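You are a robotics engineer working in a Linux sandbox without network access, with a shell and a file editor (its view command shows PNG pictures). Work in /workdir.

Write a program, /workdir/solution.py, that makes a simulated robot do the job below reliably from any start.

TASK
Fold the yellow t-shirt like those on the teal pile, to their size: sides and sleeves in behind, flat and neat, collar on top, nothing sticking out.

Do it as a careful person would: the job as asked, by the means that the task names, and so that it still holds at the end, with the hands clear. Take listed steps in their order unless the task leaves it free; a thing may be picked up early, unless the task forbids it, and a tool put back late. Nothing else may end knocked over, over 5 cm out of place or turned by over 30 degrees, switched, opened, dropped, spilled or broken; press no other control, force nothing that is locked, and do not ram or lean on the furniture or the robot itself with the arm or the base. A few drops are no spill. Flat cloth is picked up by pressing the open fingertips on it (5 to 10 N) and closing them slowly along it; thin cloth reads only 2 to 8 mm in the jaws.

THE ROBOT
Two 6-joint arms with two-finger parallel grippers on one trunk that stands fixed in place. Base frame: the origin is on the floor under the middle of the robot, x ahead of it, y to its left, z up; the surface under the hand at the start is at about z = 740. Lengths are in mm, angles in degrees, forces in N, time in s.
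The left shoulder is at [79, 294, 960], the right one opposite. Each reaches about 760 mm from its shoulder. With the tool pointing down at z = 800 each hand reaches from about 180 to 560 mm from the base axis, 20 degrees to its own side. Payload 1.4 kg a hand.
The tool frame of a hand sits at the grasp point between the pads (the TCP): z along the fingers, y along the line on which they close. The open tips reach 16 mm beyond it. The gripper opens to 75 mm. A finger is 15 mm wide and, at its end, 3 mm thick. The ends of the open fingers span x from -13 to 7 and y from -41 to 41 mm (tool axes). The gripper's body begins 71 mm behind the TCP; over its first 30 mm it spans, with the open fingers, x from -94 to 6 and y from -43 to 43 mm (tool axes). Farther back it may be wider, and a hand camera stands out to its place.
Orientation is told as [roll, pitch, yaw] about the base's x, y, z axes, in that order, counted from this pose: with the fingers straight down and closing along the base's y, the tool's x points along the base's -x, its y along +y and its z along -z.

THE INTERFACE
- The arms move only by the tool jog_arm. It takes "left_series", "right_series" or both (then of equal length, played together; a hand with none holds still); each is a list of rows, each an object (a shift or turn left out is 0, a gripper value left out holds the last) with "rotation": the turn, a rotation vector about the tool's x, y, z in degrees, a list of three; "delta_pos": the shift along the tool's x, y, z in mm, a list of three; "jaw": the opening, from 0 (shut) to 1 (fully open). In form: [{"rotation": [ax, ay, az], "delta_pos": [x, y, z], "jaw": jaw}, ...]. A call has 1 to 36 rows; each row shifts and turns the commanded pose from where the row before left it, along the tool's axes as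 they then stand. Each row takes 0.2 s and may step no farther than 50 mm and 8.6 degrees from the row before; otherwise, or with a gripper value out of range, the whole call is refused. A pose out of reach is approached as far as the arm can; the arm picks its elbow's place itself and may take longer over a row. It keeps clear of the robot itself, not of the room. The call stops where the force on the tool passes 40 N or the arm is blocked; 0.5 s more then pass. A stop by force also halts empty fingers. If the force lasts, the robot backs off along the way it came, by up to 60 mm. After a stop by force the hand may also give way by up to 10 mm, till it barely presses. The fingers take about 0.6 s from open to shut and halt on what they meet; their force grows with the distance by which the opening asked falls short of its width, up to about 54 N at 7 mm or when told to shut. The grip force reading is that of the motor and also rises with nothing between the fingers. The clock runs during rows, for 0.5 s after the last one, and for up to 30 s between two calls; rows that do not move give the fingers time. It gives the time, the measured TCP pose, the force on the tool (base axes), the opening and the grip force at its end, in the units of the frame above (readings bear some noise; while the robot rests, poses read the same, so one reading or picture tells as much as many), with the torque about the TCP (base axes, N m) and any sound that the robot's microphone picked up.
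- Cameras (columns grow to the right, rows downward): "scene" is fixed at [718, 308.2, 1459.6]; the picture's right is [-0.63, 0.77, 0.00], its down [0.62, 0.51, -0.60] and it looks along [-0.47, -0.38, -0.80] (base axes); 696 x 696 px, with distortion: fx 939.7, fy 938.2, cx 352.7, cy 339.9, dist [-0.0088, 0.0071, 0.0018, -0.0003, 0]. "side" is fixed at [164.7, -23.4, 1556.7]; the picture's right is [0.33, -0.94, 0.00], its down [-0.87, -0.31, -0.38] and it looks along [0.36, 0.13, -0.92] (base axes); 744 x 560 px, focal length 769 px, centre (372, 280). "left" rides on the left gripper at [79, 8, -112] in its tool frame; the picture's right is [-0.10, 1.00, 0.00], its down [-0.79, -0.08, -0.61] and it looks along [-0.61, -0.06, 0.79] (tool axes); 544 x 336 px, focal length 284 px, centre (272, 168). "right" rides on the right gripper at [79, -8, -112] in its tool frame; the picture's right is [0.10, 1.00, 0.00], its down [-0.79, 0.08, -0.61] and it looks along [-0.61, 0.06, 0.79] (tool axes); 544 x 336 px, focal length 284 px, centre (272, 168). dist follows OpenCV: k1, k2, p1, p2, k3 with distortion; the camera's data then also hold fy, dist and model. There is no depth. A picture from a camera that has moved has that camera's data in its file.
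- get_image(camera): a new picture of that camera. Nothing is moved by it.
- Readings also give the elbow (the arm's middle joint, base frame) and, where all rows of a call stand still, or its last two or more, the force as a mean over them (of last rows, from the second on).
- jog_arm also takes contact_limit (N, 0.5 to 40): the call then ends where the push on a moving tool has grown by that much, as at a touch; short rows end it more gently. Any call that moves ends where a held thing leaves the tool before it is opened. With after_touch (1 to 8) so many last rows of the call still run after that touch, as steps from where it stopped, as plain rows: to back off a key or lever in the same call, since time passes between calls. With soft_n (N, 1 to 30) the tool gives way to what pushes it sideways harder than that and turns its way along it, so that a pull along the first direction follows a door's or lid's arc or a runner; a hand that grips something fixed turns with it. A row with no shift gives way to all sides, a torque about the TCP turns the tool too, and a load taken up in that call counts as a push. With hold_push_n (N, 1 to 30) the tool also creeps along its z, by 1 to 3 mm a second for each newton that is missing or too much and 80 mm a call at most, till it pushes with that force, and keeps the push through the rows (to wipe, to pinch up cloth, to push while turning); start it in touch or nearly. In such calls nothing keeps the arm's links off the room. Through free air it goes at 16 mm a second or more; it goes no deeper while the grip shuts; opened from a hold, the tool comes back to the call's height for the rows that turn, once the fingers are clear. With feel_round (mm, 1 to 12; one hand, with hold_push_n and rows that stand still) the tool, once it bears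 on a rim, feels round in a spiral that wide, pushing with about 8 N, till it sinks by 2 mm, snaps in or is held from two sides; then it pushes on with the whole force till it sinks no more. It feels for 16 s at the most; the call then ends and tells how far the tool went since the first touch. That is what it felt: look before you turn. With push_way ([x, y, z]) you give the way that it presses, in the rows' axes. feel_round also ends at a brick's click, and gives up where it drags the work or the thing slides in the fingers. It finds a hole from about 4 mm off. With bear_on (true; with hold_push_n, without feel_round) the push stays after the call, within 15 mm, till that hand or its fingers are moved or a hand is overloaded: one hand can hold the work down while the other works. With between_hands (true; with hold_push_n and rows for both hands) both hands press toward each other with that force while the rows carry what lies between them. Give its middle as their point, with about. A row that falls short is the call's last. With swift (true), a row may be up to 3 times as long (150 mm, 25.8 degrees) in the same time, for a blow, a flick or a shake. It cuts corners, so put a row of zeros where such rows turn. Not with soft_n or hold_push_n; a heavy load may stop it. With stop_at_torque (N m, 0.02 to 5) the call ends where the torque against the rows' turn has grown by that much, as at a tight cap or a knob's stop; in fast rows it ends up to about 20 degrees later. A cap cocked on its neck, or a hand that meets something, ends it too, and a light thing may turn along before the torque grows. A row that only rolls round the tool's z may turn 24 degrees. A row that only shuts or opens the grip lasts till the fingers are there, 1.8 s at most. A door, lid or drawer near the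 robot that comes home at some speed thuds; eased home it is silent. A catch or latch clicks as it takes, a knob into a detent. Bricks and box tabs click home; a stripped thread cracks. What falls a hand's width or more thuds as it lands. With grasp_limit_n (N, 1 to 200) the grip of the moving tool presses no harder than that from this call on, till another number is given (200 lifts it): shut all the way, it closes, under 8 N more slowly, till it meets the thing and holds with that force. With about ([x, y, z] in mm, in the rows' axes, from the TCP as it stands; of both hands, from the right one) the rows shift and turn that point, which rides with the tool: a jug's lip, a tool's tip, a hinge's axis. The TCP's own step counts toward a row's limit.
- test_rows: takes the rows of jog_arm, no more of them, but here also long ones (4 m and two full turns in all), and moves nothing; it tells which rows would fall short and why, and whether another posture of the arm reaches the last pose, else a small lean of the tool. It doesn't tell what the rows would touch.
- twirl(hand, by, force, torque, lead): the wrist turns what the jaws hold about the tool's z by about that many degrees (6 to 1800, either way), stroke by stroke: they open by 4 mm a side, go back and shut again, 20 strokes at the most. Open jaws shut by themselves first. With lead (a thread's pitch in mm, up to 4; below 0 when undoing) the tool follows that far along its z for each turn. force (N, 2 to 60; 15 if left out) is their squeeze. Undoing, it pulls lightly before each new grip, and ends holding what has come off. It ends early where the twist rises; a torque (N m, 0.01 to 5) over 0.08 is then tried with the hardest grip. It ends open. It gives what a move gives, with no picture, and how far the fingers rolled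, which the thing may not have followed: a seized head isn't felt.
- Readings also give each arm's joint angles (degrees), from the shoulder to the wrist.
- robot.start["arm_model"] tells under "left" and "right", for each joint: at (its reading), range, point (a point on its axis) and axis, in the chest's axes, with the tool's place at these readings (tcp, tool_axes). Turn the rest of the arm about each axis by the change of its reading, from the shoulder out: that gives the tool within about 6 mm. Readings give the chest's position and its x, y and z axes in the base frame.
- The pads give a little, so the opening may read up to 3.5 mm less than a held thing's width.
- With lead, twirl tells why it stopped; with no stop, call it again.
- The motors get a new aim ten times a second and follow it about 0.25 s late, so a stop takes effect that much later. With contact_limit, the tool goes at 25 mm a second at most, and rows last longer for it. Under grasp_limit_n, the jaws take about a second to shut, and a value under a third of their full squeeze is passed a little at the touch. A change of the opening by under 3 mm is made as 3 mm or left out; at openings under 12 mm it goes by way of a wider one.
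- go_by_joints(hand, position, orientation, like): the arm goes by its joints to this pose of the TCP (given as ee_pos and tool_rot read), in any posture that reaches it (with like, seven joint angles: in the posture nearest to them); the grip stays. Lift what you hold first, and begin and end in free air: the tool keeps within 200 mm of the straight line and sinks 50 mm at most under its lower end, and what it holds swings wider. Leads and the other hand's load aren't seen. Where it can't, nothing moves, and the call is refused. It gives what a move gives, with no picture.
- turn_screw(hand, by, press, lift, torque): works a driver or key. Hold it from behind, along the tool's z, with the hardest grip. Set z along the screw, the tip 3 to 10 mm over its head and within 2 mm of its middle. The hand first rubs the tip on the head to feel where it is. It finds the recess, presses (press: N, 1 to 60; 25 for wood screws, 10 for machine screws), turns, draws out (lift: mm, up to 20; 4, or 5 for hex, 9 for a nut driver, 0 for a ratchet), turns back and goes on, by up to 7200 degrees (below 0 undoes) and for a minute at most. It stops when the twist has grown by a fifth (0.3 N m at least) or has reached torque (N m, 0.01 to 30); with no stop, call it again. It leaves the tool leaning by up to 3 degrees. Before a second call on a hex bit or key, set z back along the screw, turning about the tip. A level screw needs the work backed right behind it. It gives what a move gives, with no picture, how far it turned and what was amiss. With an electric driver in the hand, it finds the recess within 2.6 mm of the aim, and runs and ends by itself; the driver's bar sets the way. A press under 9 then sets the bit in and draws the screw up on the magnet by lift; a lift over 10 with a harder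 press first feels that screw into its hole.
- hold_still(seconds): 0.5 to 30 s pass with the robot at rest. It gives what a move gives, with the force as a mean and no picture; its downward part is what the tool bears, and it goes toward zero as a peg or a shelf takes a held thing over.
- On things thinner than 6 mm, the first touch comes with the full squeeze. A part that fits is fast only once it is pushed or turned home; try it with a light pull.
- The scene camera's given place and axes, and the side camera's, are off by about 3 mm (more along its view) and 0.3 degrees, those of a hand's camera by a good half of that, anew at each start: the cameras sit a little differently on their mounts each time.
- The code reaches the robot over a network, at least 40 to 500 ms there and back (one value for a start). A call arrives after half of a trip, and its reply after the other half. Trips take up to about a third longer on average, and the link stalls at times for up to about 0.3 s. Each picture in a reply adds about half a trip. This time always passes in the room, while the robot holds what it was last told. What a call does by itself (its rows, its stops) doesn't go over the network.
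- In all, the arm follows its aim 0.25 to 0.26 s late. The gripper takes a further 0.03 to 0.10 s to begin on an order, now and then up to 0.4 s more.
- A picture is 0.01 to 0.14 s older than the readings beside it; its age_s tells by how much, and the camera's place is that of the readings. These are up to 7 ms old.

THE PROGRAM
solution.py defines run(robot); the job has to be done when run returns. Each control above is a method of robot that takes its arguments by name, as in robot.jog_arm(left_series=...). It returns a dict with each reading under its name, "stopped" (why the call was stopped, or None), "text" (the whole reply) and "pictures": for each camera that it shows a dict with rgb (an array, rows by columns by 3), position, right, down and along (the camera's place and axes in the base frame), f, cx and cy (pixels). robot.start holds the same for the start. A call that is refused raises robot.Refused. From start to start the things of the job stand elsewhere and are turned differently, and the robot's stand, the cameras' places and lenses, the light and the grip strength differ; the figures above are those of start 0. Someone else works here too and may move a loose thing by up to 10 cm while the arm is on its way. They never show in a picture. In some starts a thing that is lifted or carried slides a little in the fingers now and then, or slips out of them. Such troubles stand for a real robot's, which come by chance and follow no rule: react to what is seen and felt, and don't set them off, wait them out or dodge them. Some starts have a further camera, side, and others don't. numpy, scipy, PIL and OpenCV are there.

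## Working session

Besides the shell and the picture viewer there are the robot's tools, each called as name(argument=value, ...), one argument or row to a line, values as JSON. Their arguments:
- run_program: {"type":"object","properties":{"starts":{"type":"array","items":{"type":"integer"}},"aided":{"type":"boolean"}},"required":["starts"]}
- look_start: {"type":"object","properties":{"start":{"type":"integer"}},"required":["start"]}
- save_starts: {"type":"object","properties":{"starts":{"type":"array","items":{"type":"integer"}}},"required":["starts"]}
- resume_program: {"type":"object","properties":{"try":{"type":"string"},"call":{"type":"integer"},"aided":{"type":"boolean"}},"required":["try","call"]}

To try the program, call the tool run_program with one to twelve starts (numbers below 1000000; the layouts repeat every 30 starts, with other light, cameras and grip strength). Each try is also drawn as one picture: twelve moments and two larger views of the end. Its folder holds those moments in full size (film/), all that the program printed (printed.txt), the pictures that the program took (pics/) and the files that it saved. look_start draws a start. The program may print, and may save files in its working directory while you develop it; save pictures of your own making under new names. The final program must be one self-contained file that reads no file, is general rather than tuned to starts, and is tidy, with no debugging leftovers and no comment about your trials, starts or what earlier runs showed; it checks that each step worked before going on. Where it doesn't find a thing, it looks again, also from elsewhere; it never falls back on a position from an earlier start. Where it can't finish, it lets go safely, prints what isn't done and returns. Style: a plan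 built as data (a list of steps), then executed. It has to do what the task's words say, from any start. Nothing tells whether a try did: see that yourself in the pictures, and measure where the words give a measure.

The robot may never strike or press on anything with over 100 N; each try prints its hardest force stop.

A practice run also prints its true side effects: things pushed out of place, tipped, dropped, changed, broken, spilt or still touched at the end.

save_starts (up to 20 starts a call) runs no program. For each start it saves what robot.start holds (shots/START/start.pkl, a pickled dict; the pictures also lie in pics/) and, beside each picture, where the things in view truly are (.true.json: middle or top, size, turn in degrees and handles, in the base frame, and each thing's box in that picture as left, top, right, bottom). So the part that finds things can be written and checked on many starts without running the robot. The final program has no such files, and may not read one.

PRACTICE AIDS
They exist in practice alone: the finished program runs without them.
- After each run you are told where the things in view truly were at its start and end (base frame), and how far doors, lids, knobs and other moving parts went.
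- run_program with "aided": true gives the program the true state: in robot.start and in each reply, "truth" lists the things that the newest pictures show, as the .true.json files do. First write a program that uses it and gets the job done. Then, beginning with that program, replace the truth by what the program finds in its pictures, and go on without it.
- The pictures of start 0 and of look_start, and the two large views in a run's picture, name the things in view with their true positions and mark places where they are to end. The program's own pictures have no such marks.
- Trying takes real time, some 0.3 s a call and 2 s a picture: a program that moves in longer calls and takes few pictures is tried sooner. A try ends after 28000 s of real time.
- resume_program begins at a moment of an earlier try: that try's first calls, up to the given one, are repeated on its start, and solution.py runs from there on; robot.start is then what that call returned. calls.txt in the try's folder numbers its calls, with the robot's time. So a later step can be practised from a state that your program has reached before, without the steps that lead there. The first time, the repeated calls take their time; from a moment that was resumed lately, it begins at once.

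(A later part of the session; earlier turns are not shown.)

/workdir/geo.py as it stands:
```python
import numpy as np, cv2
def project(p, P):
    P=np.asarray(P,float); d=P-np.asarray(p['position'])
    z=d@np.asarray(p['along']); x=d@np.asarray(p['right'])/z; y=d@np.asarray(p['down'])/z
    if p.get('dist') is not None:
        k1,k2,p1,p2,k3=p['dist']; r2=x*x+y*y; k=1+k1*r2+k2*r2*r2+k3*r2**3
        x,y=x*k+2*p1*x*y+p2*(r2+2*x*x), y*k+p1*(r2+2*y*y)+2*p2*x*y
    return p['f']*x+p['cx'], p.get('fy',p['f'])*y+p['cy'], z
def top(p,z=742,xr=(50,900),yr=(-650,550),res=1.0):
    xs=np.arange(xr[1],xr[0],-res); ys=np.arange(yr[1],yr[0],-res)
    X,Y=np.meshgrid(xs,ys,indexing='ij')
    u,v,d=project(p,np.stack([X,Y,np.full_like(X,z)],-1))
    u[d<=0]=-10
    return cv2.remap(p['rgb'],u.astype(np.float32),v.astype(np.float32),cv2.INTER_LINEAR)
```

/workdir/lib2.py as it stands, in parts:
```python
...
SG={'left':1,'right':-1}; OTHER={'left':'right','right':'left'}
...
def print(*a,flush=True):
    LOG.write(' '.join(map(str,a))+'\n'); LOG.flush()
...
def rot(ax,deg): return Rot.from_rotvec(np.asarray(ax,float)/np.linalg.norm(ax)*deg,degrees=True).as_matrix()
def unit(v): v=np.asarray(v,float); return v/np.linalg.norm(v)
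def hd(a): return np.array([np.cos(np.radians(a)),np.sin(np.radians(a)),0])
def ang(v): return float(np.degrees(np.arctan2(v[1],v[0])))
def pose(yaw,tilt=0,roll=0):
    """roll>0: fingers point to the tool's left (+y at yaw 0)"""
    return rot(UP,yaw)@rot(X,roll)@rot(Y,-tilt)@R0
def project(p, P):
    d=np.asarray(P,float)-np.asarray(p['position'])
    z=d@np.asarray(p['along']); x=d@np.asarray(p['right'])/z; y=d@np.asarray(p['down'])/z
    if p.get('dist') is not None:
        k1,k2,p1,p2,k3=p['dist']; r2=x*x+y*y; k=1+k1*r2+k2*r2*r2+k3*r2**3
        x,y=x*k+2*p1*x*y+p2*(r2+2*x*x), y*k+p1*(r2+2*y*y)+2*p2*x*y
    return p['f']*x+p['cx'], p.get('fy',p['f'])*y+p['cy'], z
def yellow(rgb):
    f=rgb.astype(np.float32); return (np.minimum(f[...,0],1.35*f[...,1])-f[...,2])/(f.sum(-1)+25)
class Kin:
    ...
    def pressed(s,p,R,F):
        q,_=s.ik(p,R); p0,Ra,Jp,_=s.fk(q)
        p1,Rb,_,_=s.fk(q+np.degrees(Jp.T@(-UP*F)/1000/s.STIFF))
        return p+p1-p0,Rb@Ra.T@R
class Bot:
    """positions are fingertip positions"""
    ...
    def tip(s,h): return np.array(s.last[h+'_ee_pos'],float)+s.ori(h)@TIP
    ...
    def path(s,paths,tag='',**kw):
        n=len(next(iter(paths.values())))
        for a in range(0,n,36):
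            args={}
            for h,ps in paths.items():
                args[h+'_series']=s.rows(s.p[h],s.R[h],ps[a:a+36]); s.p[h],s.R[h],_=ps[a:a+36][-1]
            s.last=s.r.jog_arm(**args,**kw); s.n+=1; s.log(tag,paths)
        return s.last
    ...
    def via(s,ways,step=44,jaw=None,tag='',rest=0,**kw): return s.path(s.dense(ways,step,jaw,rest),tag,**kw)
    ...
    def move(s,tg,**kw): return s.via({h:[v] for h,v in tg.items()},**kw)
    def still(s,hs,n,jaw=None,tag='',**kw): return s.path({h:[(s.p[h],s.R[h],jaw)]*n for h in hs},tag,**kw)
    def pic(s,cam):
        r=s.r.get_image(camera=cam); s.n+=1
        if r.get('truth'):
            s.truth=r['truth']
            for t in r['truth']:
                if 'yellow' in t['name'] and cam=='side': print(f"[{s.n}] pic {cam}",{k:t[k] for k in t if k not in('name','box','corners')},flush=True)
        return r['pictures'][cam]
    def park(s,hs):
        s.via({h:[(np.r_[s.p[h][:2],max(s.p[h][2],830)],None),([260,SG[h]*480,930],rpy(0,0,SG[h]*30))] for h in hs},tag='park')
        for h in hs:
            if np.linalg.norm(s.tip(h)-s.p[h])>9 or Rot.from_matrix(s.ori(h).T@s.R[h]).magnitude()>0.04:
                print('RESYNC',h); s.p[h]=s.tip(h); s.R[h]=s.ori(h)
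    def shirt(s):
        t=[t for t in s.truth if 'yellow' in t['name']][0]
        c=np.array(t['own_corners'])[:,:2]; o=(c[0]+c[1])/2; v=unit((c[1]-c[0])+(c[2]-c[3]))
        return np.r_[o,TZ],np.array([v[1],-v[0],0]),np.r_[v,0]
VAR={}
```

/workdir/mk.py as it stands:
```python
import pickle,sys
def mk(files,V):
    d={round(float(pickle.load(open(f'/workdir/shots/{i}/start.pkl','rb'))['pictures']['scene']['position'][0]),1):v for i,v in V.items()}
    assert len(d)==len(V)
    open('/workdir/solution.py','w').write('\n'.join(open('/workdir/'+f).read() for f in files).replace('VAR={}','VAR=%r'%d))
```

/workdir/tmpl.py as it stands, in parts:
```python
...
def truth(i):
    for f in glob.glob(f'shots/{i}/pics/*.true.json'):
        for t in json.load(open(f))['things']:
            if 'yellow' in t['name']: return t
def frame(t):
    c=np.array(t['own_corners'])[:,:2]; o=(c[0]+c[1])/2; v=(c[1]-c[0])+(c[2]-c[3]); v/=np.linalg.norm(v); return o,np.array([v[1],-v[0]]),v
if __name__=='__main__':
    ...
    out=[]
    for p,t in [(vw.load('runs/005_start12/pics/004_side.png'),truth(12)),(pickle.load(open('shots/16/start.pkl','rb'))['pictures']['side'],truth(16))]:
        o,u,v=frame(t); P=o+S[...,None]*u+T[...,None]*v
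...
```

```bash
cd /workdir && cat > e6.py <<'E'
def touch(b,T,F,jaw=None):
    """T: {h:(xy point,R)}; puts the tips down and presses; returns the contact points"""
    b.move({h:(np.r_[P[:2],TZ-2+0.25*np.degrees(np.arccos(-R[2,2]))],R) for h,(P,R) in T.items()},tag='touch',step=12,jaw=jaw)
    C={h:np.r_[P[:2],b.tip(h)[2]-2] for h,(P,R) in T.items()}
    b.move({h:b.kin[h].pressed(C[h],T[h][1],F) for h in T},tag='press',step=20)
    return C
def drag(b,fr,goal):
    o,u,v=fr; R=pose(ang(u))
    P={h:o+110*u+105*SG[h]*v for h in SG}
    b.via({h:[(P[h]+UP*60,R),(P[h]+UP*14,R)] for h in SG},jaw=40,tag='hover')
    C=touch(b,{h:(P[h],R) for h in SG},4)
    Q={h:np.r_[goal,C[h][2]]+np.array([110,105*SG[h],0]) for h in SG}
    b.move({h:b.kin[h].pressed(Q[h],pose(0),4) for h in SG},step=10,tag='drag')
    b.via({h:[(Q[h],pose(0)),(Q[h]+UP*30,None)] for h in SG},step=15,tag='up')
def edge(b,h,n,band=(-16,-3)):
    p=b.pic(h); tip=b.tip(h); o=np.r_[tip[:2],TZ+3]; e=np.cross(n,UP); e*=np.sign(-e@b.R[h][:,0])
    A,B=np.meshgrid(np.arange(*band,1.),np.arange(-40,40,.5),indexing='ij')
    u,v,_=project(p,o+A[...,None]*e+B[...,None]*n)
    y=cv2.remap(yellow(p['rgb']),u.astype('f'),v.astype('f'),cv2.INTER_LINEAR)>0.2
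    last=np.array([B[0][np.nonzero(r)[0][-1]] if r.any() else np.nan for r in y])
    print('edge',last); return last
def pinch(b,S,F=7,corner=False,pre=None):
    """S: {h:(G,n,R,opening,inset)}"""
    c={h:G+n*(op/2-ins) for h,(G,n,R,op,ins) in S.items()}; tl={h:np.degrees(np.arccos(-S[h][2][2,2])) for h in S}
    b.via({h:([(c[h]+pre[h],S[h][2],S[h][3])] if pre else [])+[(c[h]+UP*55,S[h][2],S[h][3]),(c[h]+UP*(15+0.4*tl[h]),S[h][2],S[h][3])] for h in S},tag='hover',step=40)
    T={}
    for h,(G,n,R,op,ins) in S.items():
        if corner: edge(b,h,n,(-30,20)); d=0
        else: d=np.nanmedian(edge(b,h,n))+op/2-ins
        d=np.clip(d,-15,15) if np.isfinite(d) else 0
        print('aim',h,d); T[h]=(c[h]+n*d,R)
    C=touch(b,T,F)
    for h in S: b.pic(h)
    k=int(min(s[3] for s in S.values())//4); ps={}
    for h,(G,n,R,op,ins) in S.items():
        ps[h]=[(*b.kin[h].pressed(C[h]-n*(op-5)/2*min(1,i/(k-1)),R,F),max(0,op*(1-i/k))) for i in range(1,k+3)]
        C[h]=C[h]-n*(op-5)/2
    b.path(ps,tag='pinch')
    return C
def swing(P,o,n,T,f,pw,top,zend):
    th=np.pi*f; c,s=np.cos(th),np.sin(th); k=(abs(c)**pw+abs(s)**pw)**(-1/pw); r=(P-o)@n-T
    return P+n*r*(k*c-1)+UP*(r*top*k*s+zend*f)
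def side(b,h,fr,k):
    o,u,v=fr; g=OTHER[h]; sg=SG[h]; n=v*sg; a0=ang(u)
    G=o+(215+80*k['A'])*u+(186+51*k['A'])*n
    S={h:(G,hd(a0+sg*122.5),pose(a0+sg*32.5,10),30,k['ins']),g:(o+k['sh']*u+150*n,n,pose(a0),28,16)}
    C=pinch(b,S,pre={h:UP*100+n*30,g:UP*110-n*150})
    W={h:[(C[h],S[h][2])],g:[(C[g],S[g][2])]}; N=12
    for i in range(1,N+1):
        f=i/N
        W[h].append((swing(C[h],o,n,k['T'],f,k['pw'],k['top'],k['zs'])+u*k['ds']*f,pose(a0+sg*32.5*np.cos(np.pi*f),10+17*min(1,1.4*f))))
        W[g].append((swing(C[g],o,n,k['Th'],f,k['pw'],k['top'],k['zh']),pose(a0,0,sg*k['roll']*f)))
    b.via({x:W[x][:7] for x in W},tag='arc1',step=30)
    if k.get('film'): b.pic('scene')
    b.via({x:W[x][7:] for x in W},tag='arc2',step=30)
    b.still(SG,1,jaw=22,tag='open')
    b.via({h:[(b.p[h]+UP*12-n*12,None),(b.p[h]+UP*70-n*15,None)],g:[(b.p[g]+UP*12-n*12,None),(b.p[g]+UP*70-n*40,None)]},tag='off',step=25)
def mask(b):
    p=b.pic('side'); A,B=np.meshgrid(np.arange(150,760,1.),np.arange(-300,330,1.),indexing='ij')
    u,v,_=project(p,np.dstack([A,B,np.full_like(A,746)]))
    m=cv2.remap(yellow(p['rgb']),u.astype('f'),v.astype('f'),cv2.INTER_LINEAR)>0.2
    c=max(cv2.findContours(m.astype('u1'),cv2.RETR_EXTERNAL,cv2.CHAIN_APPROX_NONE)[0],key=cv2.contourArea)[:,0]
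    return np.c_[c[:,1]+150.,c[:,0]-300.]
def strip(c):
    x0,x1=c[:,0].min(),c[:,0].max(); mid=c[(c[:,0]>x0+40)&(c[:,0]<x1-55)]; cl=np.polyfit(mid[:,0],mid[:,1],1)
    sd=mid[:,1]>np.polyval(cl,mid[:,0]); L=np.polyfit(*mid[sd].T,1); Rr=np.polyfit(*mid[~sd].T,1); cl=(L+Rr)/2
    u=unit([1,cl[0],0]); v=np.cross(UP,u); o=np.array([0,cl[1],TZ]); s=(c-o[:2])@u[:2]; t=(c-o[:2])@v[:2]
    s0=np.median(s[(abs(t)<40)&(s<s.mean())]); o=o+s0*u; s-=s0
    w=lambda a:(round(t[abs(s-a)<3].max()),round(t[abs(s-a)<3].min()))
    tips=[(round(s[q].max()),round(t[q][s[q].argmax()])) for q in (t>0,t<0)]
    print('STRIP',np.round(o[:2]),round(np.degrees(np.arctan(cl[0])),1),'w',[w(a) for a in (20,120,220,340)],'tips',tips)
    return o,u,v,s,t
def half(b,k):
    o,u,v,s,t=strip(mask(b)); L=s.max(); a0=ang(u); S={}
    for h,sg in SG.items():
        i=(s*0.6+t*sg*0.8).argmax(); G=o+s[i]*u+(t[i]-sg*k['tin'])*v; print('corner',s[i],t[i])
        S[h]=(G,hd(a0+sg*(90-k['y1'])),pose(a0-sg*k['y1'],k['t1']),k['op2'],k['ins2'])
    C=pinch(b,S,k['F2'],corner=True,pre={h:UP*110-u*100+v*SG[h]*80 for h in SG})
    b.pic('left'); b.pic('right')
    T=(L-k['over'])/2; N=16; W={h:[(C[h],S[h][2])] for h in SG}
    for i in range(1,N+1):
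        f=i/N; w=(1-np.cos(np.pi*f))/2
        for h,sg in SG.items():
            W[h].append((swing(C[h],o,u,T,f,k['pw2'],k['top2'],k['z2']),pose(a0-sg*(k['y1']+(k['y2']-k['y1'])*w),k['t1']+(k['t2']-k['t1'])*w,sg*k['r2']*w)))
    b.via({h:W[h][:5] for h in SG},tag='arc1',step=30); b.pic('scene')
    b.via({h:W[h][5:10] for h in SG},tag='arc2',step=30); b.pic('scene')
    b.via({h:W[h][10:] for h in SG},tag='arc3',step=30); b.pic('side'); b.pic('left')
    b.still(SG,1,jaw=26,tag='open')
    b.via({h:[(b.p[h]+UP*14-u*10+v*SG[h]*10,None),(b.p[h]+UP*70-u*5+v*SG[h]*50,None)] for h in SG},tag='off',step=25)
BASE=dict(H=255,A=0.6,ins=16,sh=18,T=94,Th=94,pw=1.5,top=0.9,zs=22,zh=12,ds=0,roll=25,tin=0,y1=45,t1=32,op2=40,ins2=28,F2=7,over=20,pw2=1.5,top2=0.9,z2=18,y2=120,t2=30,r2=10)
def run(robot):
    b=Bot(robot); k=dict(BASE,**VAR[round(float(robot.start['pictures']['scene']['position'][0]),1)]); print(k)
    drag(b,b.shirt(),[k['H']-4,0]); b.park(SG); b.pic('side')
    for h in ('left','right'):
        if h=='left': fr=b.shirt()
        else:
            t=[t for t in b.truth if 'yellow' in t['name']][0]; c=np.array(t['own_corners'])[[0,3]]; c[:,2]=TZ
            u=rot(UP,np.degrees(np.arctan2(80,306)))@unit(c[1]-c[0]); v=np.cross(UP,u); fr=(c[0]+150.5*v,u,v)
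        side(b,h,fr,k); b.park(SG)
        if h=='left': b.pic('side')
    half(b,k); b.park(SG); b.pic('side'); b.pic('scene')
E
python3 - <<'E'
import json,glob
from tmpl import truth
print(truth(12))
E
```

```text
{'name': 'yellow t-shirt', 'centre': [458.0, 43.0, 742.0], 'corners': [[252.0, 193.0, 742.0], [253.0, -108.0, 742.0], [560.0, -187.0, 743.0], [558.0, 274.0, 743.0]], 'top_z': 748.0, 'own_corners': [[253.0, -108.0, 742.0], [252.0, 193.0, 742.0], [558.0, 274.0, 743.0], [560.0, -187.0, 743.0]], 'lies_open': 1.0, 'neck': [638.0, 44.0, 742.0], 'box': [207, 97, 491, 362]}
```

save_starts(
  starts=[282,312,342],
)

```text
shots/282: start.pkl, pics/000_scene.true.json, pics/000_right.true.json, pics/000_left.true.json, pics/000_side.true.json
shots/312: start.pkl, pics/000_scene.true.json, pics/000_right.true.json, pics/000_left.true.json, pics/000_side.true.json
shots/342: start.pkl, pics/000_scene.true.json, pics/000_right.true.json, pics/000_left.true.json, pics/000_side.true.json
```

```bash
cd /workdir && python3 - <<'E'
from mk import mk
V={12:dict(film=1),42:dict(y2=135,r2=0),72:dict(y2=100,r2=15,top=0.8),102:dict(y1=60,t1=35,y2=110,zs=30),132:dict(op2=48,ins2=36,roll=10),162:dict(top2=0.75,pw2=1.3,pw=1.2),192:dict(z2=30,zs=15),222:dict(y1=60,t1=35,y2=120,op2=48,ins2=36,tin=6,A=0.75)}
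mk(['lib2.py','e6.py'],V)
E
```

```text
(no output)
```

run_program(
  starts=[12,42,72,102,132,162,192,222],
  aided=true,
)

```text
start 12: the program ran to its end; ended at 84 s after 59 calls; force stops 0; side effects: none; picture: runs/012_start12/film.png
truly, at the start (base frame, mm): yellow t-shirt middle [458.0, 43.0, 742.0], its own corners (two of the hem, then the upper outer ends) [[253.0, -108.0, 742.0], [252.0, 193.0, 742.0], [558.0, 274.0, 743.0], [560.0, -187.0, 743.0]], the middle of its top edge [638.0, 44.0, 742.0], 100% lying open; folded teal t-shirt middle [454.0, -393.0, 770.0], turned -81.0 degrees; folded teal t-shirt middle [459.0, -384.0, 750.0], turned -83.0 degrees
truly, at the end (base frame, mm): yellow t-shirt middle [330.0, -1.0, 755.0], its own corners (two of the hem, then the upper outer ends) [[254.0, -11.0, 751.0], [251.0, 17.0, 750.0], [316.0, 24.0, 750.0], [326.0, -52.0, 753.0]], the middle of its top edge [233.0, 10.0, 748.0], 27% lying open; glazed lid middle [414.0, 545.0, 758.0], turned 0.0 degrees; folded teal t-shirt middle [454.0, -393.0, 770.0], turned -81.0 degrees; folded teal t-shirt middle [459.0, -384.0, 750.0], turned -83.0 degrees; short divider middle [414.0, 725.0, 770.0], turned 0.0 degrees; divider rack middle [414.0, 725.0, 753.0], turned -90.0 degrees; short divider middle [414.0, 757.0, 770.0], turned 0.0 degrees

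start 42: the program ran to its end; ended at 115 s after 57 calls; force stops 0; side effects: none; picture: runs/012_start42/film.png
truly, at the start (base frame, mm): yellow t-shirt middle [458.0, 43.0, 742.0], its own corners (two of the hem, then the upper outer ends) [[253.0, -108.0, 742.0], [252.0, 193.0, 742.0], [558.0, 274.0, 743.0], [560.0, -187.0, 743.0]], the middle of its top edge [638.0, 44.0, 742.0], 100% lying open; folded teal t-shirt middle [454.0, -393.0, 770.0], turned -81.0 degrees; folded teal t-shirt middle [459.0, -384.0, 750.0], turned -83.0 degrees
truly, at the end (base frame, mm): yellow t-shirt middle [331.0, -6.0, 755.0], its own corners (two of the hem, then the upper outer ends) [[247.0, -19.0, 748.0], [250.0, 27.0, 750.0], [301.0, -5.0, 745.0], [341.0, -82.0, 751.0]], the middle of its top edge [235.0, 1.0, 748.0], 28% lying open; glazed lid middle [414.0, 545.0, 758.0], turned 0.0 degrees; folded teal t-shirt middle [454.0, -393.0, 770.0], turned -81.0 degrees; folded teal t-shirt middle [459.0, -384.0, 750.0], turned -83.0 degrees; short divider middle [414.0, 725.0, 770.0], turned 0.0 degrees; divider rack middle [414.0, 725.0, 753.0], turned -90.0 degrees; short divider middle [414.0, 757.0, 770.0], turned 0.0 degrees

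start 72: the program ran to its end; ended at 88 s after 57 calls; force stops 0; side effects: none; picture: runs/012_start72/film.png
truly, at the start (base frame, mm): yellow t-shirt middle [458.0, 43.0, 742.0], its own corners (two of the hem, then the upper outer ends) [[253.0, -108.0, 742.0], [252.0, 193.0, 742.0], [558.0, 274.0, 743.0], [560.0, -187.0, 743.0]], the middle of its top edge [638.0, 44.0, 742.0], 100% lying open; folded teal t-shirt middle [454.0, -393.0, 770.0], turned -81.0 degrees; folded teal t-shirt middle [459.0, -384.0, 750.0], turned -83.0 degrees
truly, at the end (base frame, mm): yellow t-shirt middle [342.0, -39.0, 756.0], its own corners (two of the hem, then the upper outer ends) [[233.0, -3.0, 755.0], [252.0, 43.0, 757.0], [325.0, -72.0, 757.0], [321.0, -38.0, 745.0]], the middle of its top edge [332.0, -80.0, 783.0], 31% lying open; glazed lid middle [414.0, 545.0, 758.0], turned 0.0 degrees; folded teal t-shirt middle [454.0, -393.0, 770.0], turned -81.0 degrees; folded teal t-shirt middle [459.0, -384.0, 750.0], turned -83.0 degrees

start 102: the program ran to its end; ended at 95 s after 57 calls; force stops 0; side effects: none; picture: runs/012_start102/film.png
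truly, at the start (base frame, mm): yellow t-shirt middle [458.0, 43.0, 742.0], its own corners (two of the hem, then the upper outer ends) [[253.0, -108.0, 742.0], [252.0, 193.0, 742.0], [558.0, 274.0, 743.0], [560.0, -187.0, 743.0]], the middle of its top edge [638.0, 44.0, 742.0], 100% lying open; folded teal t-shirt middle [454.0, -393.0, 770.0], turned -81.0 degrees; folded teal t-shirt middle [459.0, -384.0, 750.0], turned -83.0 degrees; glazed lid middle [414.0, 545.0, 758.0], turned 0.0 degrees
truly, at the end (base frame, mm): yellow t-shirt middle [385.0, 31.0, 753.0], its own corners (two of the hem, then the upper outer ends) [[312.0, -132.0, 747.0], [261.0, 20.0, 754.0], [354.0, 65.0, 749.0], [473.0, 38.0, 767.0]], the middle of its top edge [356.0, 92.0, 771.0], 42% lying open; glazed lid middle [414.0, 545.0, 758.0], turned 0.0 degrees; folded teal t-shirt middle [454.0, -393.0, 770.0], turned -81.0 degrees; folded teal t-shirt middle [459.0, -384.0, 750.0], turned -83.0 degrees; short divider middle [414.0, 725.0, 770.0], turned 0.0 degrees; divider rack middle [414.0, 725.0, 753.0], turned -90.0 degrees; short divider middle [414.0, 757.0, 770.0], turned 0.0 degrees

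start 132: the program ran to its end; ended at 76 s after 57 calls; force stops 0; side effects: none; picture: runs/012_start132/film.png
truly, at the start (base frame, mm): yellow t-shirt middle [458.0, 43.0, 742.0], its own corners (two of the hem, then the upper outer ends) [[253.0, -108.0, 742.0], [252.0, 193.0, 742.0], [558.0, 274.0, 743.0], [560.0, -187.0, 743.0]], the middle of its top edge [638.0, 44.0, 742.0], 100% lying open; folded teal t-shirt middle [454.0, -393.0, 770.0], turned -81.0 degrees; folded teal t-shirt middle [459.0, -384.0, 750.0], turned -83.0 degrees
truly, at the end (base frame, mm): yellow t-shirt middle [336.0, -5.0, 755.0], its own corners (two of the hem, then the upper outer ends) [[294.0, -109.0, 743.0], [250.0, 25.0, 750.0], [336.0, 1.0, 745.0], [369.0, -45.0, 752.0]], the middle of its top edge [239.0, -9.0, 749.0], 28% lying open; glazed lid middle [414.0, 545.0, 758.0], turned 0.0 degrees; folded teal t-shirt middle [454.0, -393.0, 770.0], turned -81.0 degrees; folded teal t-shirt middle [459.0, -384.0, 750.0], turned -83.0 degrees; short divider middle [414.0, 725.0, 770.0], turned 0.0 degrees; divider rack middle [414.0, 725.0, 753.0], turned -90.0 degrees; short divider middle [414.0, 757.0, 770.0], turned 0.0 degrees

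start 162: the program ran to its end; ended at 91 s after 57 calls; force stops 0; side effects: none; picture: runs/012_start162/film.png
truly, at the start (base frame, mm): yellow t-shirt middle [458.0, 43.0, 742.0], its own corners (two of the hem, then the upper outer ends) [[253.0, -108.0, 742.0], [252.0, 193.0, 742.0], [558.0, 274.0, 743.0], [560.0, -187.0, 743.0]], the middle of its top edge [638.0, 44.0, 742.0], 100% lying open; folded teal t-shirt middle [454.0, -393.0, 770.0], turned -81.0 degrees; folded teal t-shirt middle [459.0, -384.0, 750.0], turned -83.0 degrees
truly, at the end (base frame, mm): yellow t-shirt middle [333.0, 2.0, 755.0], its own corners (two of the hem, then the upper outer ends) [[242.0, -21.0, 758.0], [244.0, 23.0, 755.0], [330.0, 24.0, 750.0], [345.0, -10.0, 749.0]], the middle of its top edge [240.0, -5.0, 760.0], 28% lying open; glazed lid middle [414.0, 545.0, 758.0], turned 0.0 degrees; folded teal t-shirt middle [454.0, -393.0, 770.0], turned -81.0 degrees; folded teal t-shirt middle [459.0, -384.0, 750.0], turned -83.0 degrees; short divider middle [414.0, 725.0, 770.0], turned 0.0 degrees; divider rack middle [414.0, 725.0, 753.0], turned -90.0 degrees; short divider middle [414.0, 757.0, 770.0], turned 0.0 degrees

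start 192: the program ran to its end; ended at 92 s after 57 calls; force stops 0; side effects: none; picture: runs/012_start192/film.png
truly, at the start (base frame, mm): yellow t-shirt middle [458.0, 43.0, 742.0], its own corners (two of the hem, then the upper outer ends) [[253.0, -108.0, 742.0], [252.0, 193.0, 742.0], [558.0, 274.0, 743.0], [560.0, -187.0, 743.0]], the middle of its top edge [638.0, 44.0, 742.0], 100% lying open; folded teal t-shirt middle [454.0, -393.0, 770.0], turned -81.0 degrees; folded teal t-shirt middle [459.0, -384.0, 750.0], turned -83.0 degrees
truly, at the end (base frame, mm): yellow t-shirt middle [325.0, 9.0, 755.0], its own corners (two of the hem, then the upper outer ends) [[257.0, -12.0, 755.0], [251.0, 25.0, 755.0], [326.0, 24.0, 757.0], [305.0, -19.0, 754.0]], the middle of its top edge [224.0, 11.0, 742.0], 31% lying open; glazed lid middle [414.0, 545.0, 758.0], turned 0.0 degrees; folded teal t-shirt middle [454.0, -393.0, 770.0], turned -81.0 degrees; folded teal t-shirt middle [459.0, -384.0, 750.0], turned -83.0 degrees

start 222: the program ran to its end; ended at 89 s after 57 calls; force stops 0; side effects: none; picture: runs/012_start222/film.png
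truly, at the start (base frame, mm): yellow t-shirt middle [458.0, 43.0, 742.0], its own corners (two of the hem, then the upper outer ends) [[253.0, -108.0, 742.0], [252.0, 193.0, 742.0], [558.0, 274.0, 743.0], [560.0, -187.0, 743.0]], the middle of its top edge [638.0, 44.0, 742.0], 100% lying open; folded teal t-shirt middle [454.0, -393.0, 770.0], turned -81.0 degrees; folded teal t-shirt middle [459.0, -384.0, 750.0], turned -83.0 degrees
truly, at the end (base frame, mm): yellow t-shirt middle [336.0, 2.0, 756.0], its own corners (two of the hem, then the upper outer ends) [[244.0, -16.0, 750.0], [249.0, 29.0, 755.0], [354.0, 15.0, 745.0], [328.0, -39.0, 754.0]], the middle of its top edge [242.0, 1.0, 754.0], 27% lying open; glazed lid middle [414.0, 545.0, 758.0], turned 0.0 degrees; folded teal t-shirt middle [454.0, -393.0, 770.0], turned -81.0 degrees; folded teal t-shirt middle [459.0, -384.0, 750.0], turned -83.0 degrees
```

```bash
cd /workdir && python3 ms.py 012 -s side -i 1 2 -1 -w 260 -c 6 && grep -h "STRIP\|corner \|!!\|RESYNC" runs/012*/log.txt | cut -c1-200
```

```text
RESYNC right
RESYNC left
RESYNC right
STRIP [267. -26.] 8.8 w [(97, -109), (104, -106), (109, -104), (114, -134)] tips [(387, 81), (390, -13)]
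corner 367.2930292818354 112.97805380522868
corner 337.9148686596045 -134.44652799386097
RESYNC right
RESYNC left
STRIP [235.   4.] 0.7 w [(76, -80), (82, -82), (84, -80), (75, -85)] tips [(391, 53), (390, -45)]
corner 380.9936520072442 66.54464012067547
corner 367.12243149603756 -84.2949741771922
RESYNC right
RESYNC left
STRIP [240.  -8.] 4.6 w [(87, -105), (90, -85), (91, -87), (87, -96)] tips [(393, 44), (387, -55)]
corner 375.543317770115 76.82722200402718
corner 362.5169939752094 -95.68455987880623
RESYNC right
STRIP [240.   0.] 3.2 w [(77, -79), (83, -84), (87, -84), (84, -88)] tips [(392, 42), (388, -57)]
corner 372.5044228904478 79.85311433225905
corner 370.3013393911456 -84.2814232370627
RESYNC left
RESYNC right
RESYNC left
STRIP [236.   7.] 1.7 w [(77, -81), (84, -85), (90, -88), (91, -96)] tips [(391, 45), (388, -52)]
corner 369.10179067198806 90.09595230093076
corner 361.579267689483 -96.76338422785412
RESYNC right
RESYNC left
STRIP [238.   6.] 2.4 w [(80, -80), (84, -85), (88, -85), (86, -91)] tips [(391, 47), (388, -52)]
corner 373.6779671494345 83.5499874337192
corner 365.30969824953684 -91.25267866614037
RESYNC right
RESYNC left
STRIP [236.   6.] 2.8 w [(79, -83), (84, -84), (87, -85), (88, -92)] tips [(392, 53), (389, -46)]
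corner 375.6231745078167 83.88545405566678
corner 364.21546878707676 -90.7681008757717
RESYNC right
STRIP [238.   7.] 1.6 w [(81, -84), (85, -85), (87, -84), (82, -87)] tips [(390, 57), (388, -42)]
corner 377.75270294792165 77.51376433432432
corner 366.13557806584527 -86.22396011998168
```

View /workdir/view/z.png

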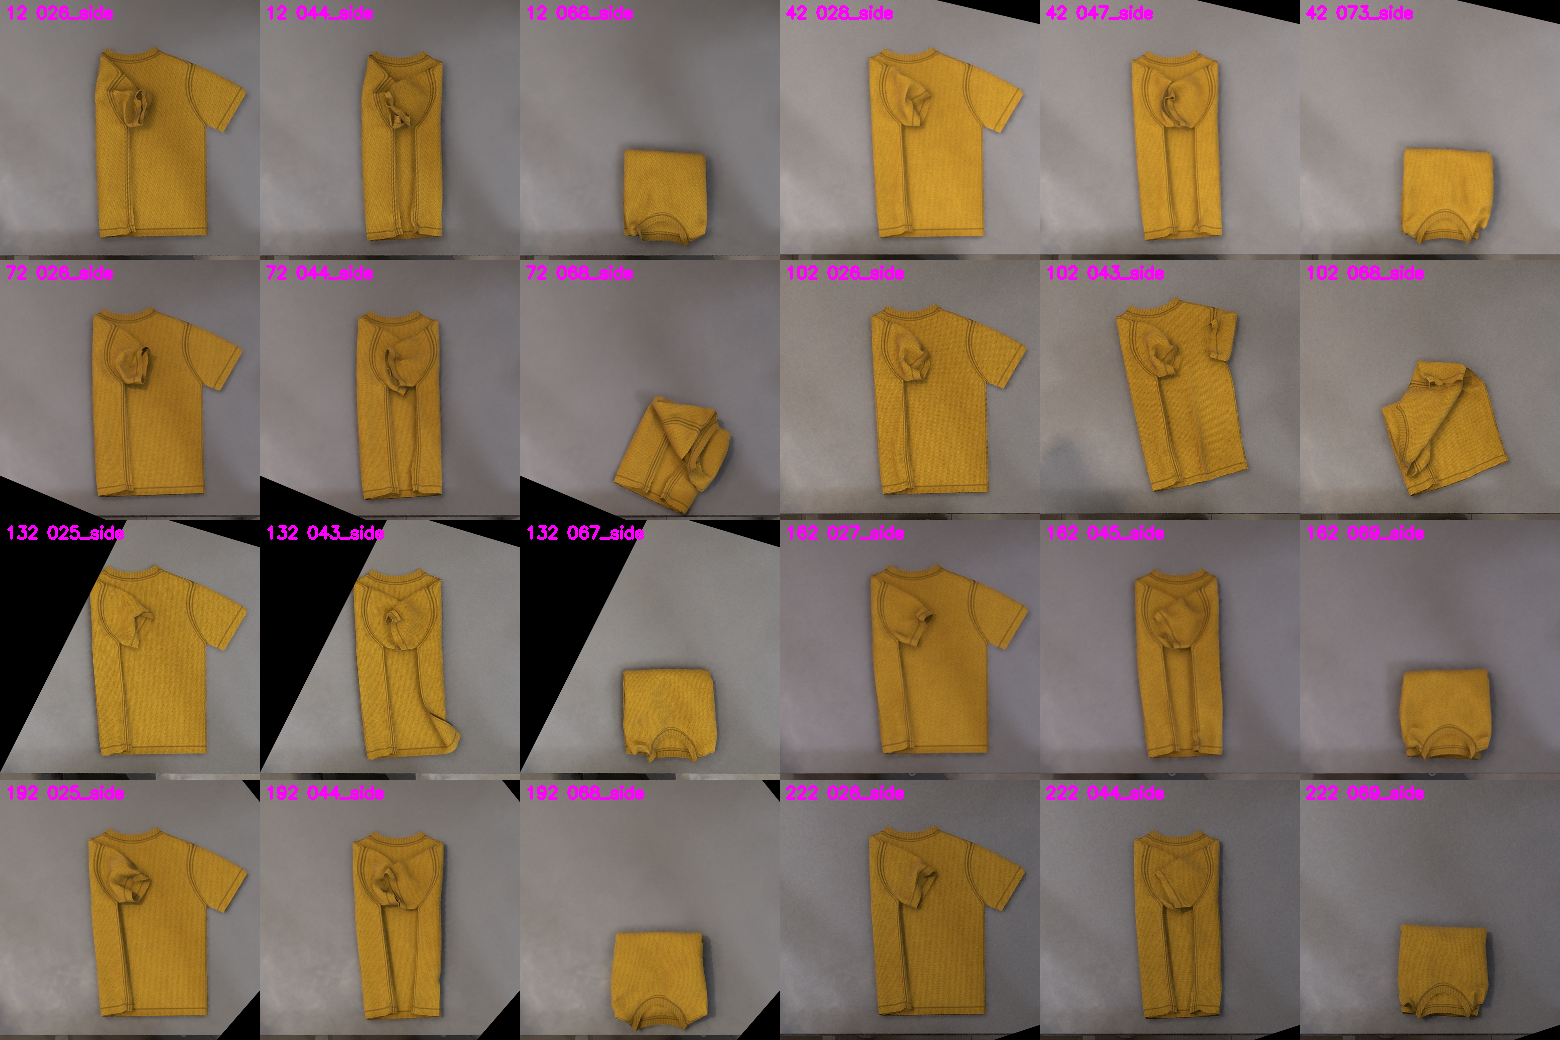

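```bash
cd /workdir && cut -c1-190 runs/012_start102/log.txt | grep -v "^edge\|^ \|pic side" | sed -n 10,75p
```

```text
[5 29s t=6.9] up l cmd=[361. 105. 771.] tip=[359.2 107.1 767.8] rot=[0.2, 0.3, -0.3] F=[0.1, 0.3, -1.2] w=39.9 g=0.1 
[5 29s t=6.9] up r cmd=[ 361. -105.  771.] tip=[ 357.2 -103.5  767.5] rot=[0.2, 0.9, 0.0] F=[-3.5, -1.0, -0.7] w=39.9 g=0.1 
[6 31s t=10.0] park l cmd=[260. 480. 930.] tip=[260.9 477.6 928.8] rot=[0.3, -0.1, 29.9] F=[-1.0, -2.0, -0.9] w=39.9 g=0.1 
[6 31s t=10.0] park r cmd=[ 260. -480.  930.] tip=[ 259.6 -479.   929.7] rot=[-0.3, 0.0, -30.0] F=[-2.7, 2.7, -2.4] w=39.9 g=0.1 
[8 34s t=14.6] hover l cmd=[504. 232. 759.] tip=[504.5 232.  760.9] rot=[-0.2, -9.8, 34.6] F=[0.4, 0.9, 1.6] w=30.0 g=0.1 
[8 34s t=14.6] hover r cmd=[261. 155. 755.] tip=[261.4 155.4 757.3] rot=[0.2, 0.1, 2.2] F=[1.6, 2.1, 0.2] w=27.9 g=0.0 
aim left 1.0
aim right 10.0
[11 41s t=16.3] touch l cmd=[503. 233. 740.] tip=[504.5 231.6 743.9] rot=[-0.3, -10.0, 34.6] F=[0.6, 0.3, 2.3] w=30.0 g=0.1 
[11 41s t=16.3] touch r cmd=[261. 165. 738.] tip=[261.8 163.  749.1] rot=[0.1, 0.2, 2.2] F=[-4.6, -9.7, 3.3] w=28.2 g=0.9 
[12 48s t=17.5] press l cmd=[484. 236. 718.] tip=[503.7 231.9 741.6] rot=[-0.2, -9.9, 34.8] F=[-4.9, 2.0, 8.2] w=30.0 g=0.1 
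[12 48s t=17.5] press r cmd=[258. 148. 716.] tip=[262.  162.7 748.6] rot=[-0.1, 0.2, 2.2] F=[0.1, -2.0, 5.9] w=27.9 g=0.0 
[15 90s t=25.4] pinch l cmd=[491. 227. 717.] tip=[506.4 227.1 741.6] rot=[0.6, -9.5, 34.6] F=[-2.1, 2.2, 9.6] w=2.1 g=11.5 
[15 90s t=25.4] pinch r cmd=[258. 137. 717.] tip=[262.5 157.7 749.1] rot=[0.8, -0.3, 2.2] F=[1.0, 2.0, 6.1] w=2.7 g=59.0 
[16 104s t=27.9] arc1 l cmd=[515. 111. 858.] tip=[512.3 113.1 851.4] rot=[0.5, -21.0, 2.6] F=[-3.1, 1.3, -1.2] w=1.8 g=11.3 
[16 104s t=27.9] arc1 r cmd=[263. 101. 800.] tip=[263.6 105.6 806.7] rot=[13.7, -0.1, 2.0] F=[3.2, 7.5, -0.8] w=2.4 g=59.0 
[17 113s t=30.0] arc2 l cmd=[519.  -1. 772.] tip=[521.6  -1.2 776.4] rot=[-0.2, -27.5, -29.7] F=[-2.1, 0.9, 1.7] w=1.8 g=11.7 
[17 113s t=30.0] arc2 r cmd=[265.  48. 759.] tip=[268.5  56.8 770. ] rot=[27.0, -0.5, 2.2] F=[0.0, 1.3, 1.5] w=2.4 g=59.5 
[18 118s t=31.1] open l cmd=[519.  -1. 772.] tip=[520.3  -1.6 773.8] rot=[-0.1, -27.1, -29.8] F=[-1.0, 2.4, -0.4] w=21.9 g=0.0 
[18 118s t=31.1] open r cmd=[265.  48. 759.] tip=[267.4  55.6 768.2] rot=[27.1, -0.6, 2.1] F=[-0.4, 0.2, 1.1] w=22.5 g=0.2 
[19 124s t=32.6] off l cmd=[520. -16. 842.] tip=[519.3 -15.2 836.3] rot=[-0.1, -26.6, -30.3] F=[0.5, -0.3, -1.9] w=21.9 g=0.0 
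[19 124s t=32.6] off r cmd=[267.   8. 829.] tip=[268.6  14.7 833.4] rot=[27.3, -0.4, 2.1] F=[1.8, 2.1, -2.0] w=22.5 g=0.1 
[20 127s t=36.1] park l cmd=[260. 480. 930.] tip=[261.1 477.5 929.7] rot=[-0.2, -0.1, 29.9] F=[-3.0, -2.6, -1.8] w=21.9 g=0.0 
[20 127s t=36.1] park r cmd=[ 260. -480.  930.] tip=[ 261.9 -476.8  917. ] rot=[2.2, 0.8, -29.8] F=[-2.9, 3.5, -1.0] w=22.5 g=0.1 
RESYNC right
[22 131s t=40.5] hover r cmd=[ 510. -190.  759.] tip=[ 509.5 -193.3  761.8] rot=[0.3, -9.8, -31.0] F=[-0.1, -0.9, 1.2] w=30.3 g=0.0 
[22 131s t=40.5] hover l cmd=[ 263. -129.  755.] tip=[ 263.2 -128.9  756.6] rot=[-0.1, 0.3, 1.6] F=[-0.2, 0.1, 1.1] w=27.9 g=0.0 
aim right -2.0
aim left 8.5
[25 135s t=42.2] touch r cmd=[ 511. -188.  740.] tip=[ 511.3 -191.5  743.3] rot=[0.4, -9.8, -31.0] F=[-1.5, -0.7, 1.5] w=30.3 g=0.0 
[25 135s t=42.2] touch l cmd=[ 263. -138.  738.] tip=[ 264.8 -138.2  746.3] rot=[-0.5, 0.1, 1.6] F=[-1.8, 4.8, 2.7] w=27.9 g=0.6 
[26 141s t=43.3] press r cmd=[ 492. -194.  716.] tip=[ 510.7 -191.7  741.3] rot=[0.3, -9.8, -31.4] F=[3.5, -0.3, 9.3] w=30.3 g=0.0 
[26 141s t=43.3] press l cmd=[ 259. -121.  716.] tip=[ 264.8 -137.8  745.3] rot=[-0.1, -0.1, 1.6] F=[-1.1, 1.8, 5.3] w=27.9 g=0.1 
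[29 182s t=51.2] pinch r cmd=[ 498. -184.  715.] tip=[ 513.9 -185.   741.5] rot=[-0.5, -9.1, -31.4] F=[-2.3, -2.3, 9.7] w=2.4 g=21.2 
[29 182s t=51.2] pinch l cmd=[ 259. -110.  717.] tip=[ 265.7 -132.8  746. ] rot=[-1.2, -0.6, 1.7] F=[2.0, -3.4, 6.8] w=1.8 g=22.0 
[30 196s t=53.4] arc1 r cmd=[515. -68. 855.] tip=[ 514.2 -155.1  789.7] rot=[-0.4, -13.6, -26.0] F=[-1.6, 0.1, -0.6] w=2.4 g=20.8 stopped in row 5 (left hand): the held thing left the tool; 
[30 196s t=53.4] arc1 l cmd=[261. -75. 796.] tip=[ 263.3 -119.1  774.3] rot=[-5.9, -0.3, 1.9] F=[-0.6, -0.2, -0.1] w=0.0 g=0.0 stopped in row 5 (left hand): the held thing left the tool; the
[31 209s t=55.7] arc2 r cmd=[512.  41. 771.] tip=[571.4 -48.9 748. ] rot=[5.8, -23.7, 3.3] F=[-9.8, -5.4, 11.6] w=2.4 g=20.9 
[31 209s t=55.7] arc2 l cmd=[260. -24. 756.] tip=[265.  -71.3 748.2] rot=[-19.9, -0.2, 2.0] F=[-0.3, -0.6, 2.8] w=0.0 g=0.1 
[32 216s t=56.8] open l cmd=[260. -24. 756.] tip=[266.5 -76.8 752.1] rot=[-21.6, -0.6, 1.9] F=[0.5, -0.5, 3.3] w=21.9 g=0.0 
[32 216s t=56.8] open r cmd=[512.  41. 771.] tip=[573.8 -41.5 749.6] rot=[6.9, -24.7, 3.3] F=[-0.3, -0.3, 9.4] w=22.2 g=0.1 
[33 225s t=58.3] off r cmd=[511.  56. 841.] tip=[569.6 -44.3 779.1] rot=[4.4, -20.0, 4.3] F=[-9.9, -5.1, 1.0] w=22.2 g=0.0 
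[33 225s t=58.3] off l cmd=[259.  16. 826.] tip=[258.9 -35.5 814.7] rot=[-19.1, 0.4, 1.8] F=[0.8, -2.4, -1.2] w=21.9 g=0.0 
[34 230s t=61.8] park l cmd=[260. 480. 930.] tip=[259.5 384.  959.9] rot=[3.8, -2.7, 28.2] F=[-2.0, -0.6, -2.2] w=21.9 g=0.1 
[34 230s t=61.8] park r cmd=[ 260. -480.  930.] tip=[ 170.2 -360.8  888.2] rot=[-1.8, 4.1, -49.6] F=[1.4, -0.7, -0.6] w=22.2 g=0.1 
RESYNC left
RESYNC right
STRIP [267. -26.] 8.8 w [(97, -109), (104, -106), (109, -104), (114, -134)] tips [(387, 81), (390, -13)]
corner 367.2930292818354 112.97805380522868
corner 337.9148686596045 -134.44652799386097
[36 235s t=66.8] hover l cmd=[607. 137. 769.] tip=[603.6 140.1 769. ] rot=[-0.2, -34.7, -51.2] F=[-1.7, 0.6, -0.2] w=39.9 g=0.1 
[36 235s t=66.8] hover r cmd=[ 615. -104.  769.] tip=[ 613.8 -106.7  771.4] rot=[-0.4, -35.2, 68.9] F=[8.5, 0.8, -0.1] w=40.2 g=0.1 
aim left 0
aim right 0
[39 241s t=68.5] touch l cmd=[607. 137. 747.] tip=[608.7 139.4 752.3] rot=[0.5, -35.4, -51.5] F=[-2.3, 0.6, 2.5] w=39.9 g=0.6 
[39 241s t=68.5] touch r cmd=[ 615. -104.  747.] tip=[ 614.4 -106.7  750.3] rot=[-0.3, -35.1, 68.9] F=[1.2, -0.1, 0.8] w=40.2 g=0.0 
[40 248s t=69.8] press l cmd=[573. 149. 705.] tip=[607.2 139.  748.5] rot=[0.4, -35.1, -51.2] F=[5.0, -0.3, 8.2] w=39.9 g=0.1 
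[40 248s t=69.8] press r cmd=[ 585. -118.  702.] tip=[ 612.4 -107.6  744.4] rot=[0.2, -34.5, 68.6] F=[-5.9, -1.7, 7.8] w=40.2 g=0.1 
[43 293s t=78.3] pinch l cmd=[560. 139. 706.] tip=[598.7 131.9 747.8] rot=[1.3, -35.7, -51.6] F=[2.1, 0.9, 6.7] w=2.4 g=29.7 
[43 293s t=78.3] pinch r cmd=[ 569. -112.  704.] tip=[ 614.4 -108.4  744.3] rot=[-4.0, -35.6, 70.3] F=[4.2, -1.4, 5.7] w=0.0 g=42.6 
[46 308s t=80.8] arc1 l cmd=[535. 117. 846.] tip=[535.2 120.4 841.7] rot=[1.6, -34.1, -58.9] F=[6.6, -1.1, -0.9] w=2.1 g=28.5 
[46 308s t=80.8] arc1 r cmd=[ 550. -105.  827.] tip=[ 550.6 -109.1  822.6] rot=[-1.7, -34.0, 76.5] F=[4.0, 1.0, -0.2] w=0.0 g=42.3 
[48 326s t=83.5] arc2 l cmd=[405.  97. 897.] tip=[405.4 100.7 893.2] rot=[6.5, -31.5, -83.6] F=[4.0, -1.3, 0.3] w=2.1 g=27.8 
[48 326s t=83.5] arc2 r cmd=[ 445. -122.  870.] tip=[ 444.3 -125.1  867.1] rot=[-6.4, -31.6, 101.4] F=[7.0, 0.8, 0.0] w=0.0 g=42.2 
[50 343s t=86.0] arc3 l cmd=[277.  77. 768.] tip=[278.8  77.9 771. ] rot=[12.5, -29.9, -107.2] F=[0.1, -0.1, 1.9] w=2.1 g=28.5 
[50 343s t=86.0] arc3 r cmd=[ 340. -138.  766.] tip=[ 341.2 -139.7  768.1] rot=[-11.6, -29.5, 124.4] F=[4.0, -0.4, -1.0] w=0.0 g=41.9 
```

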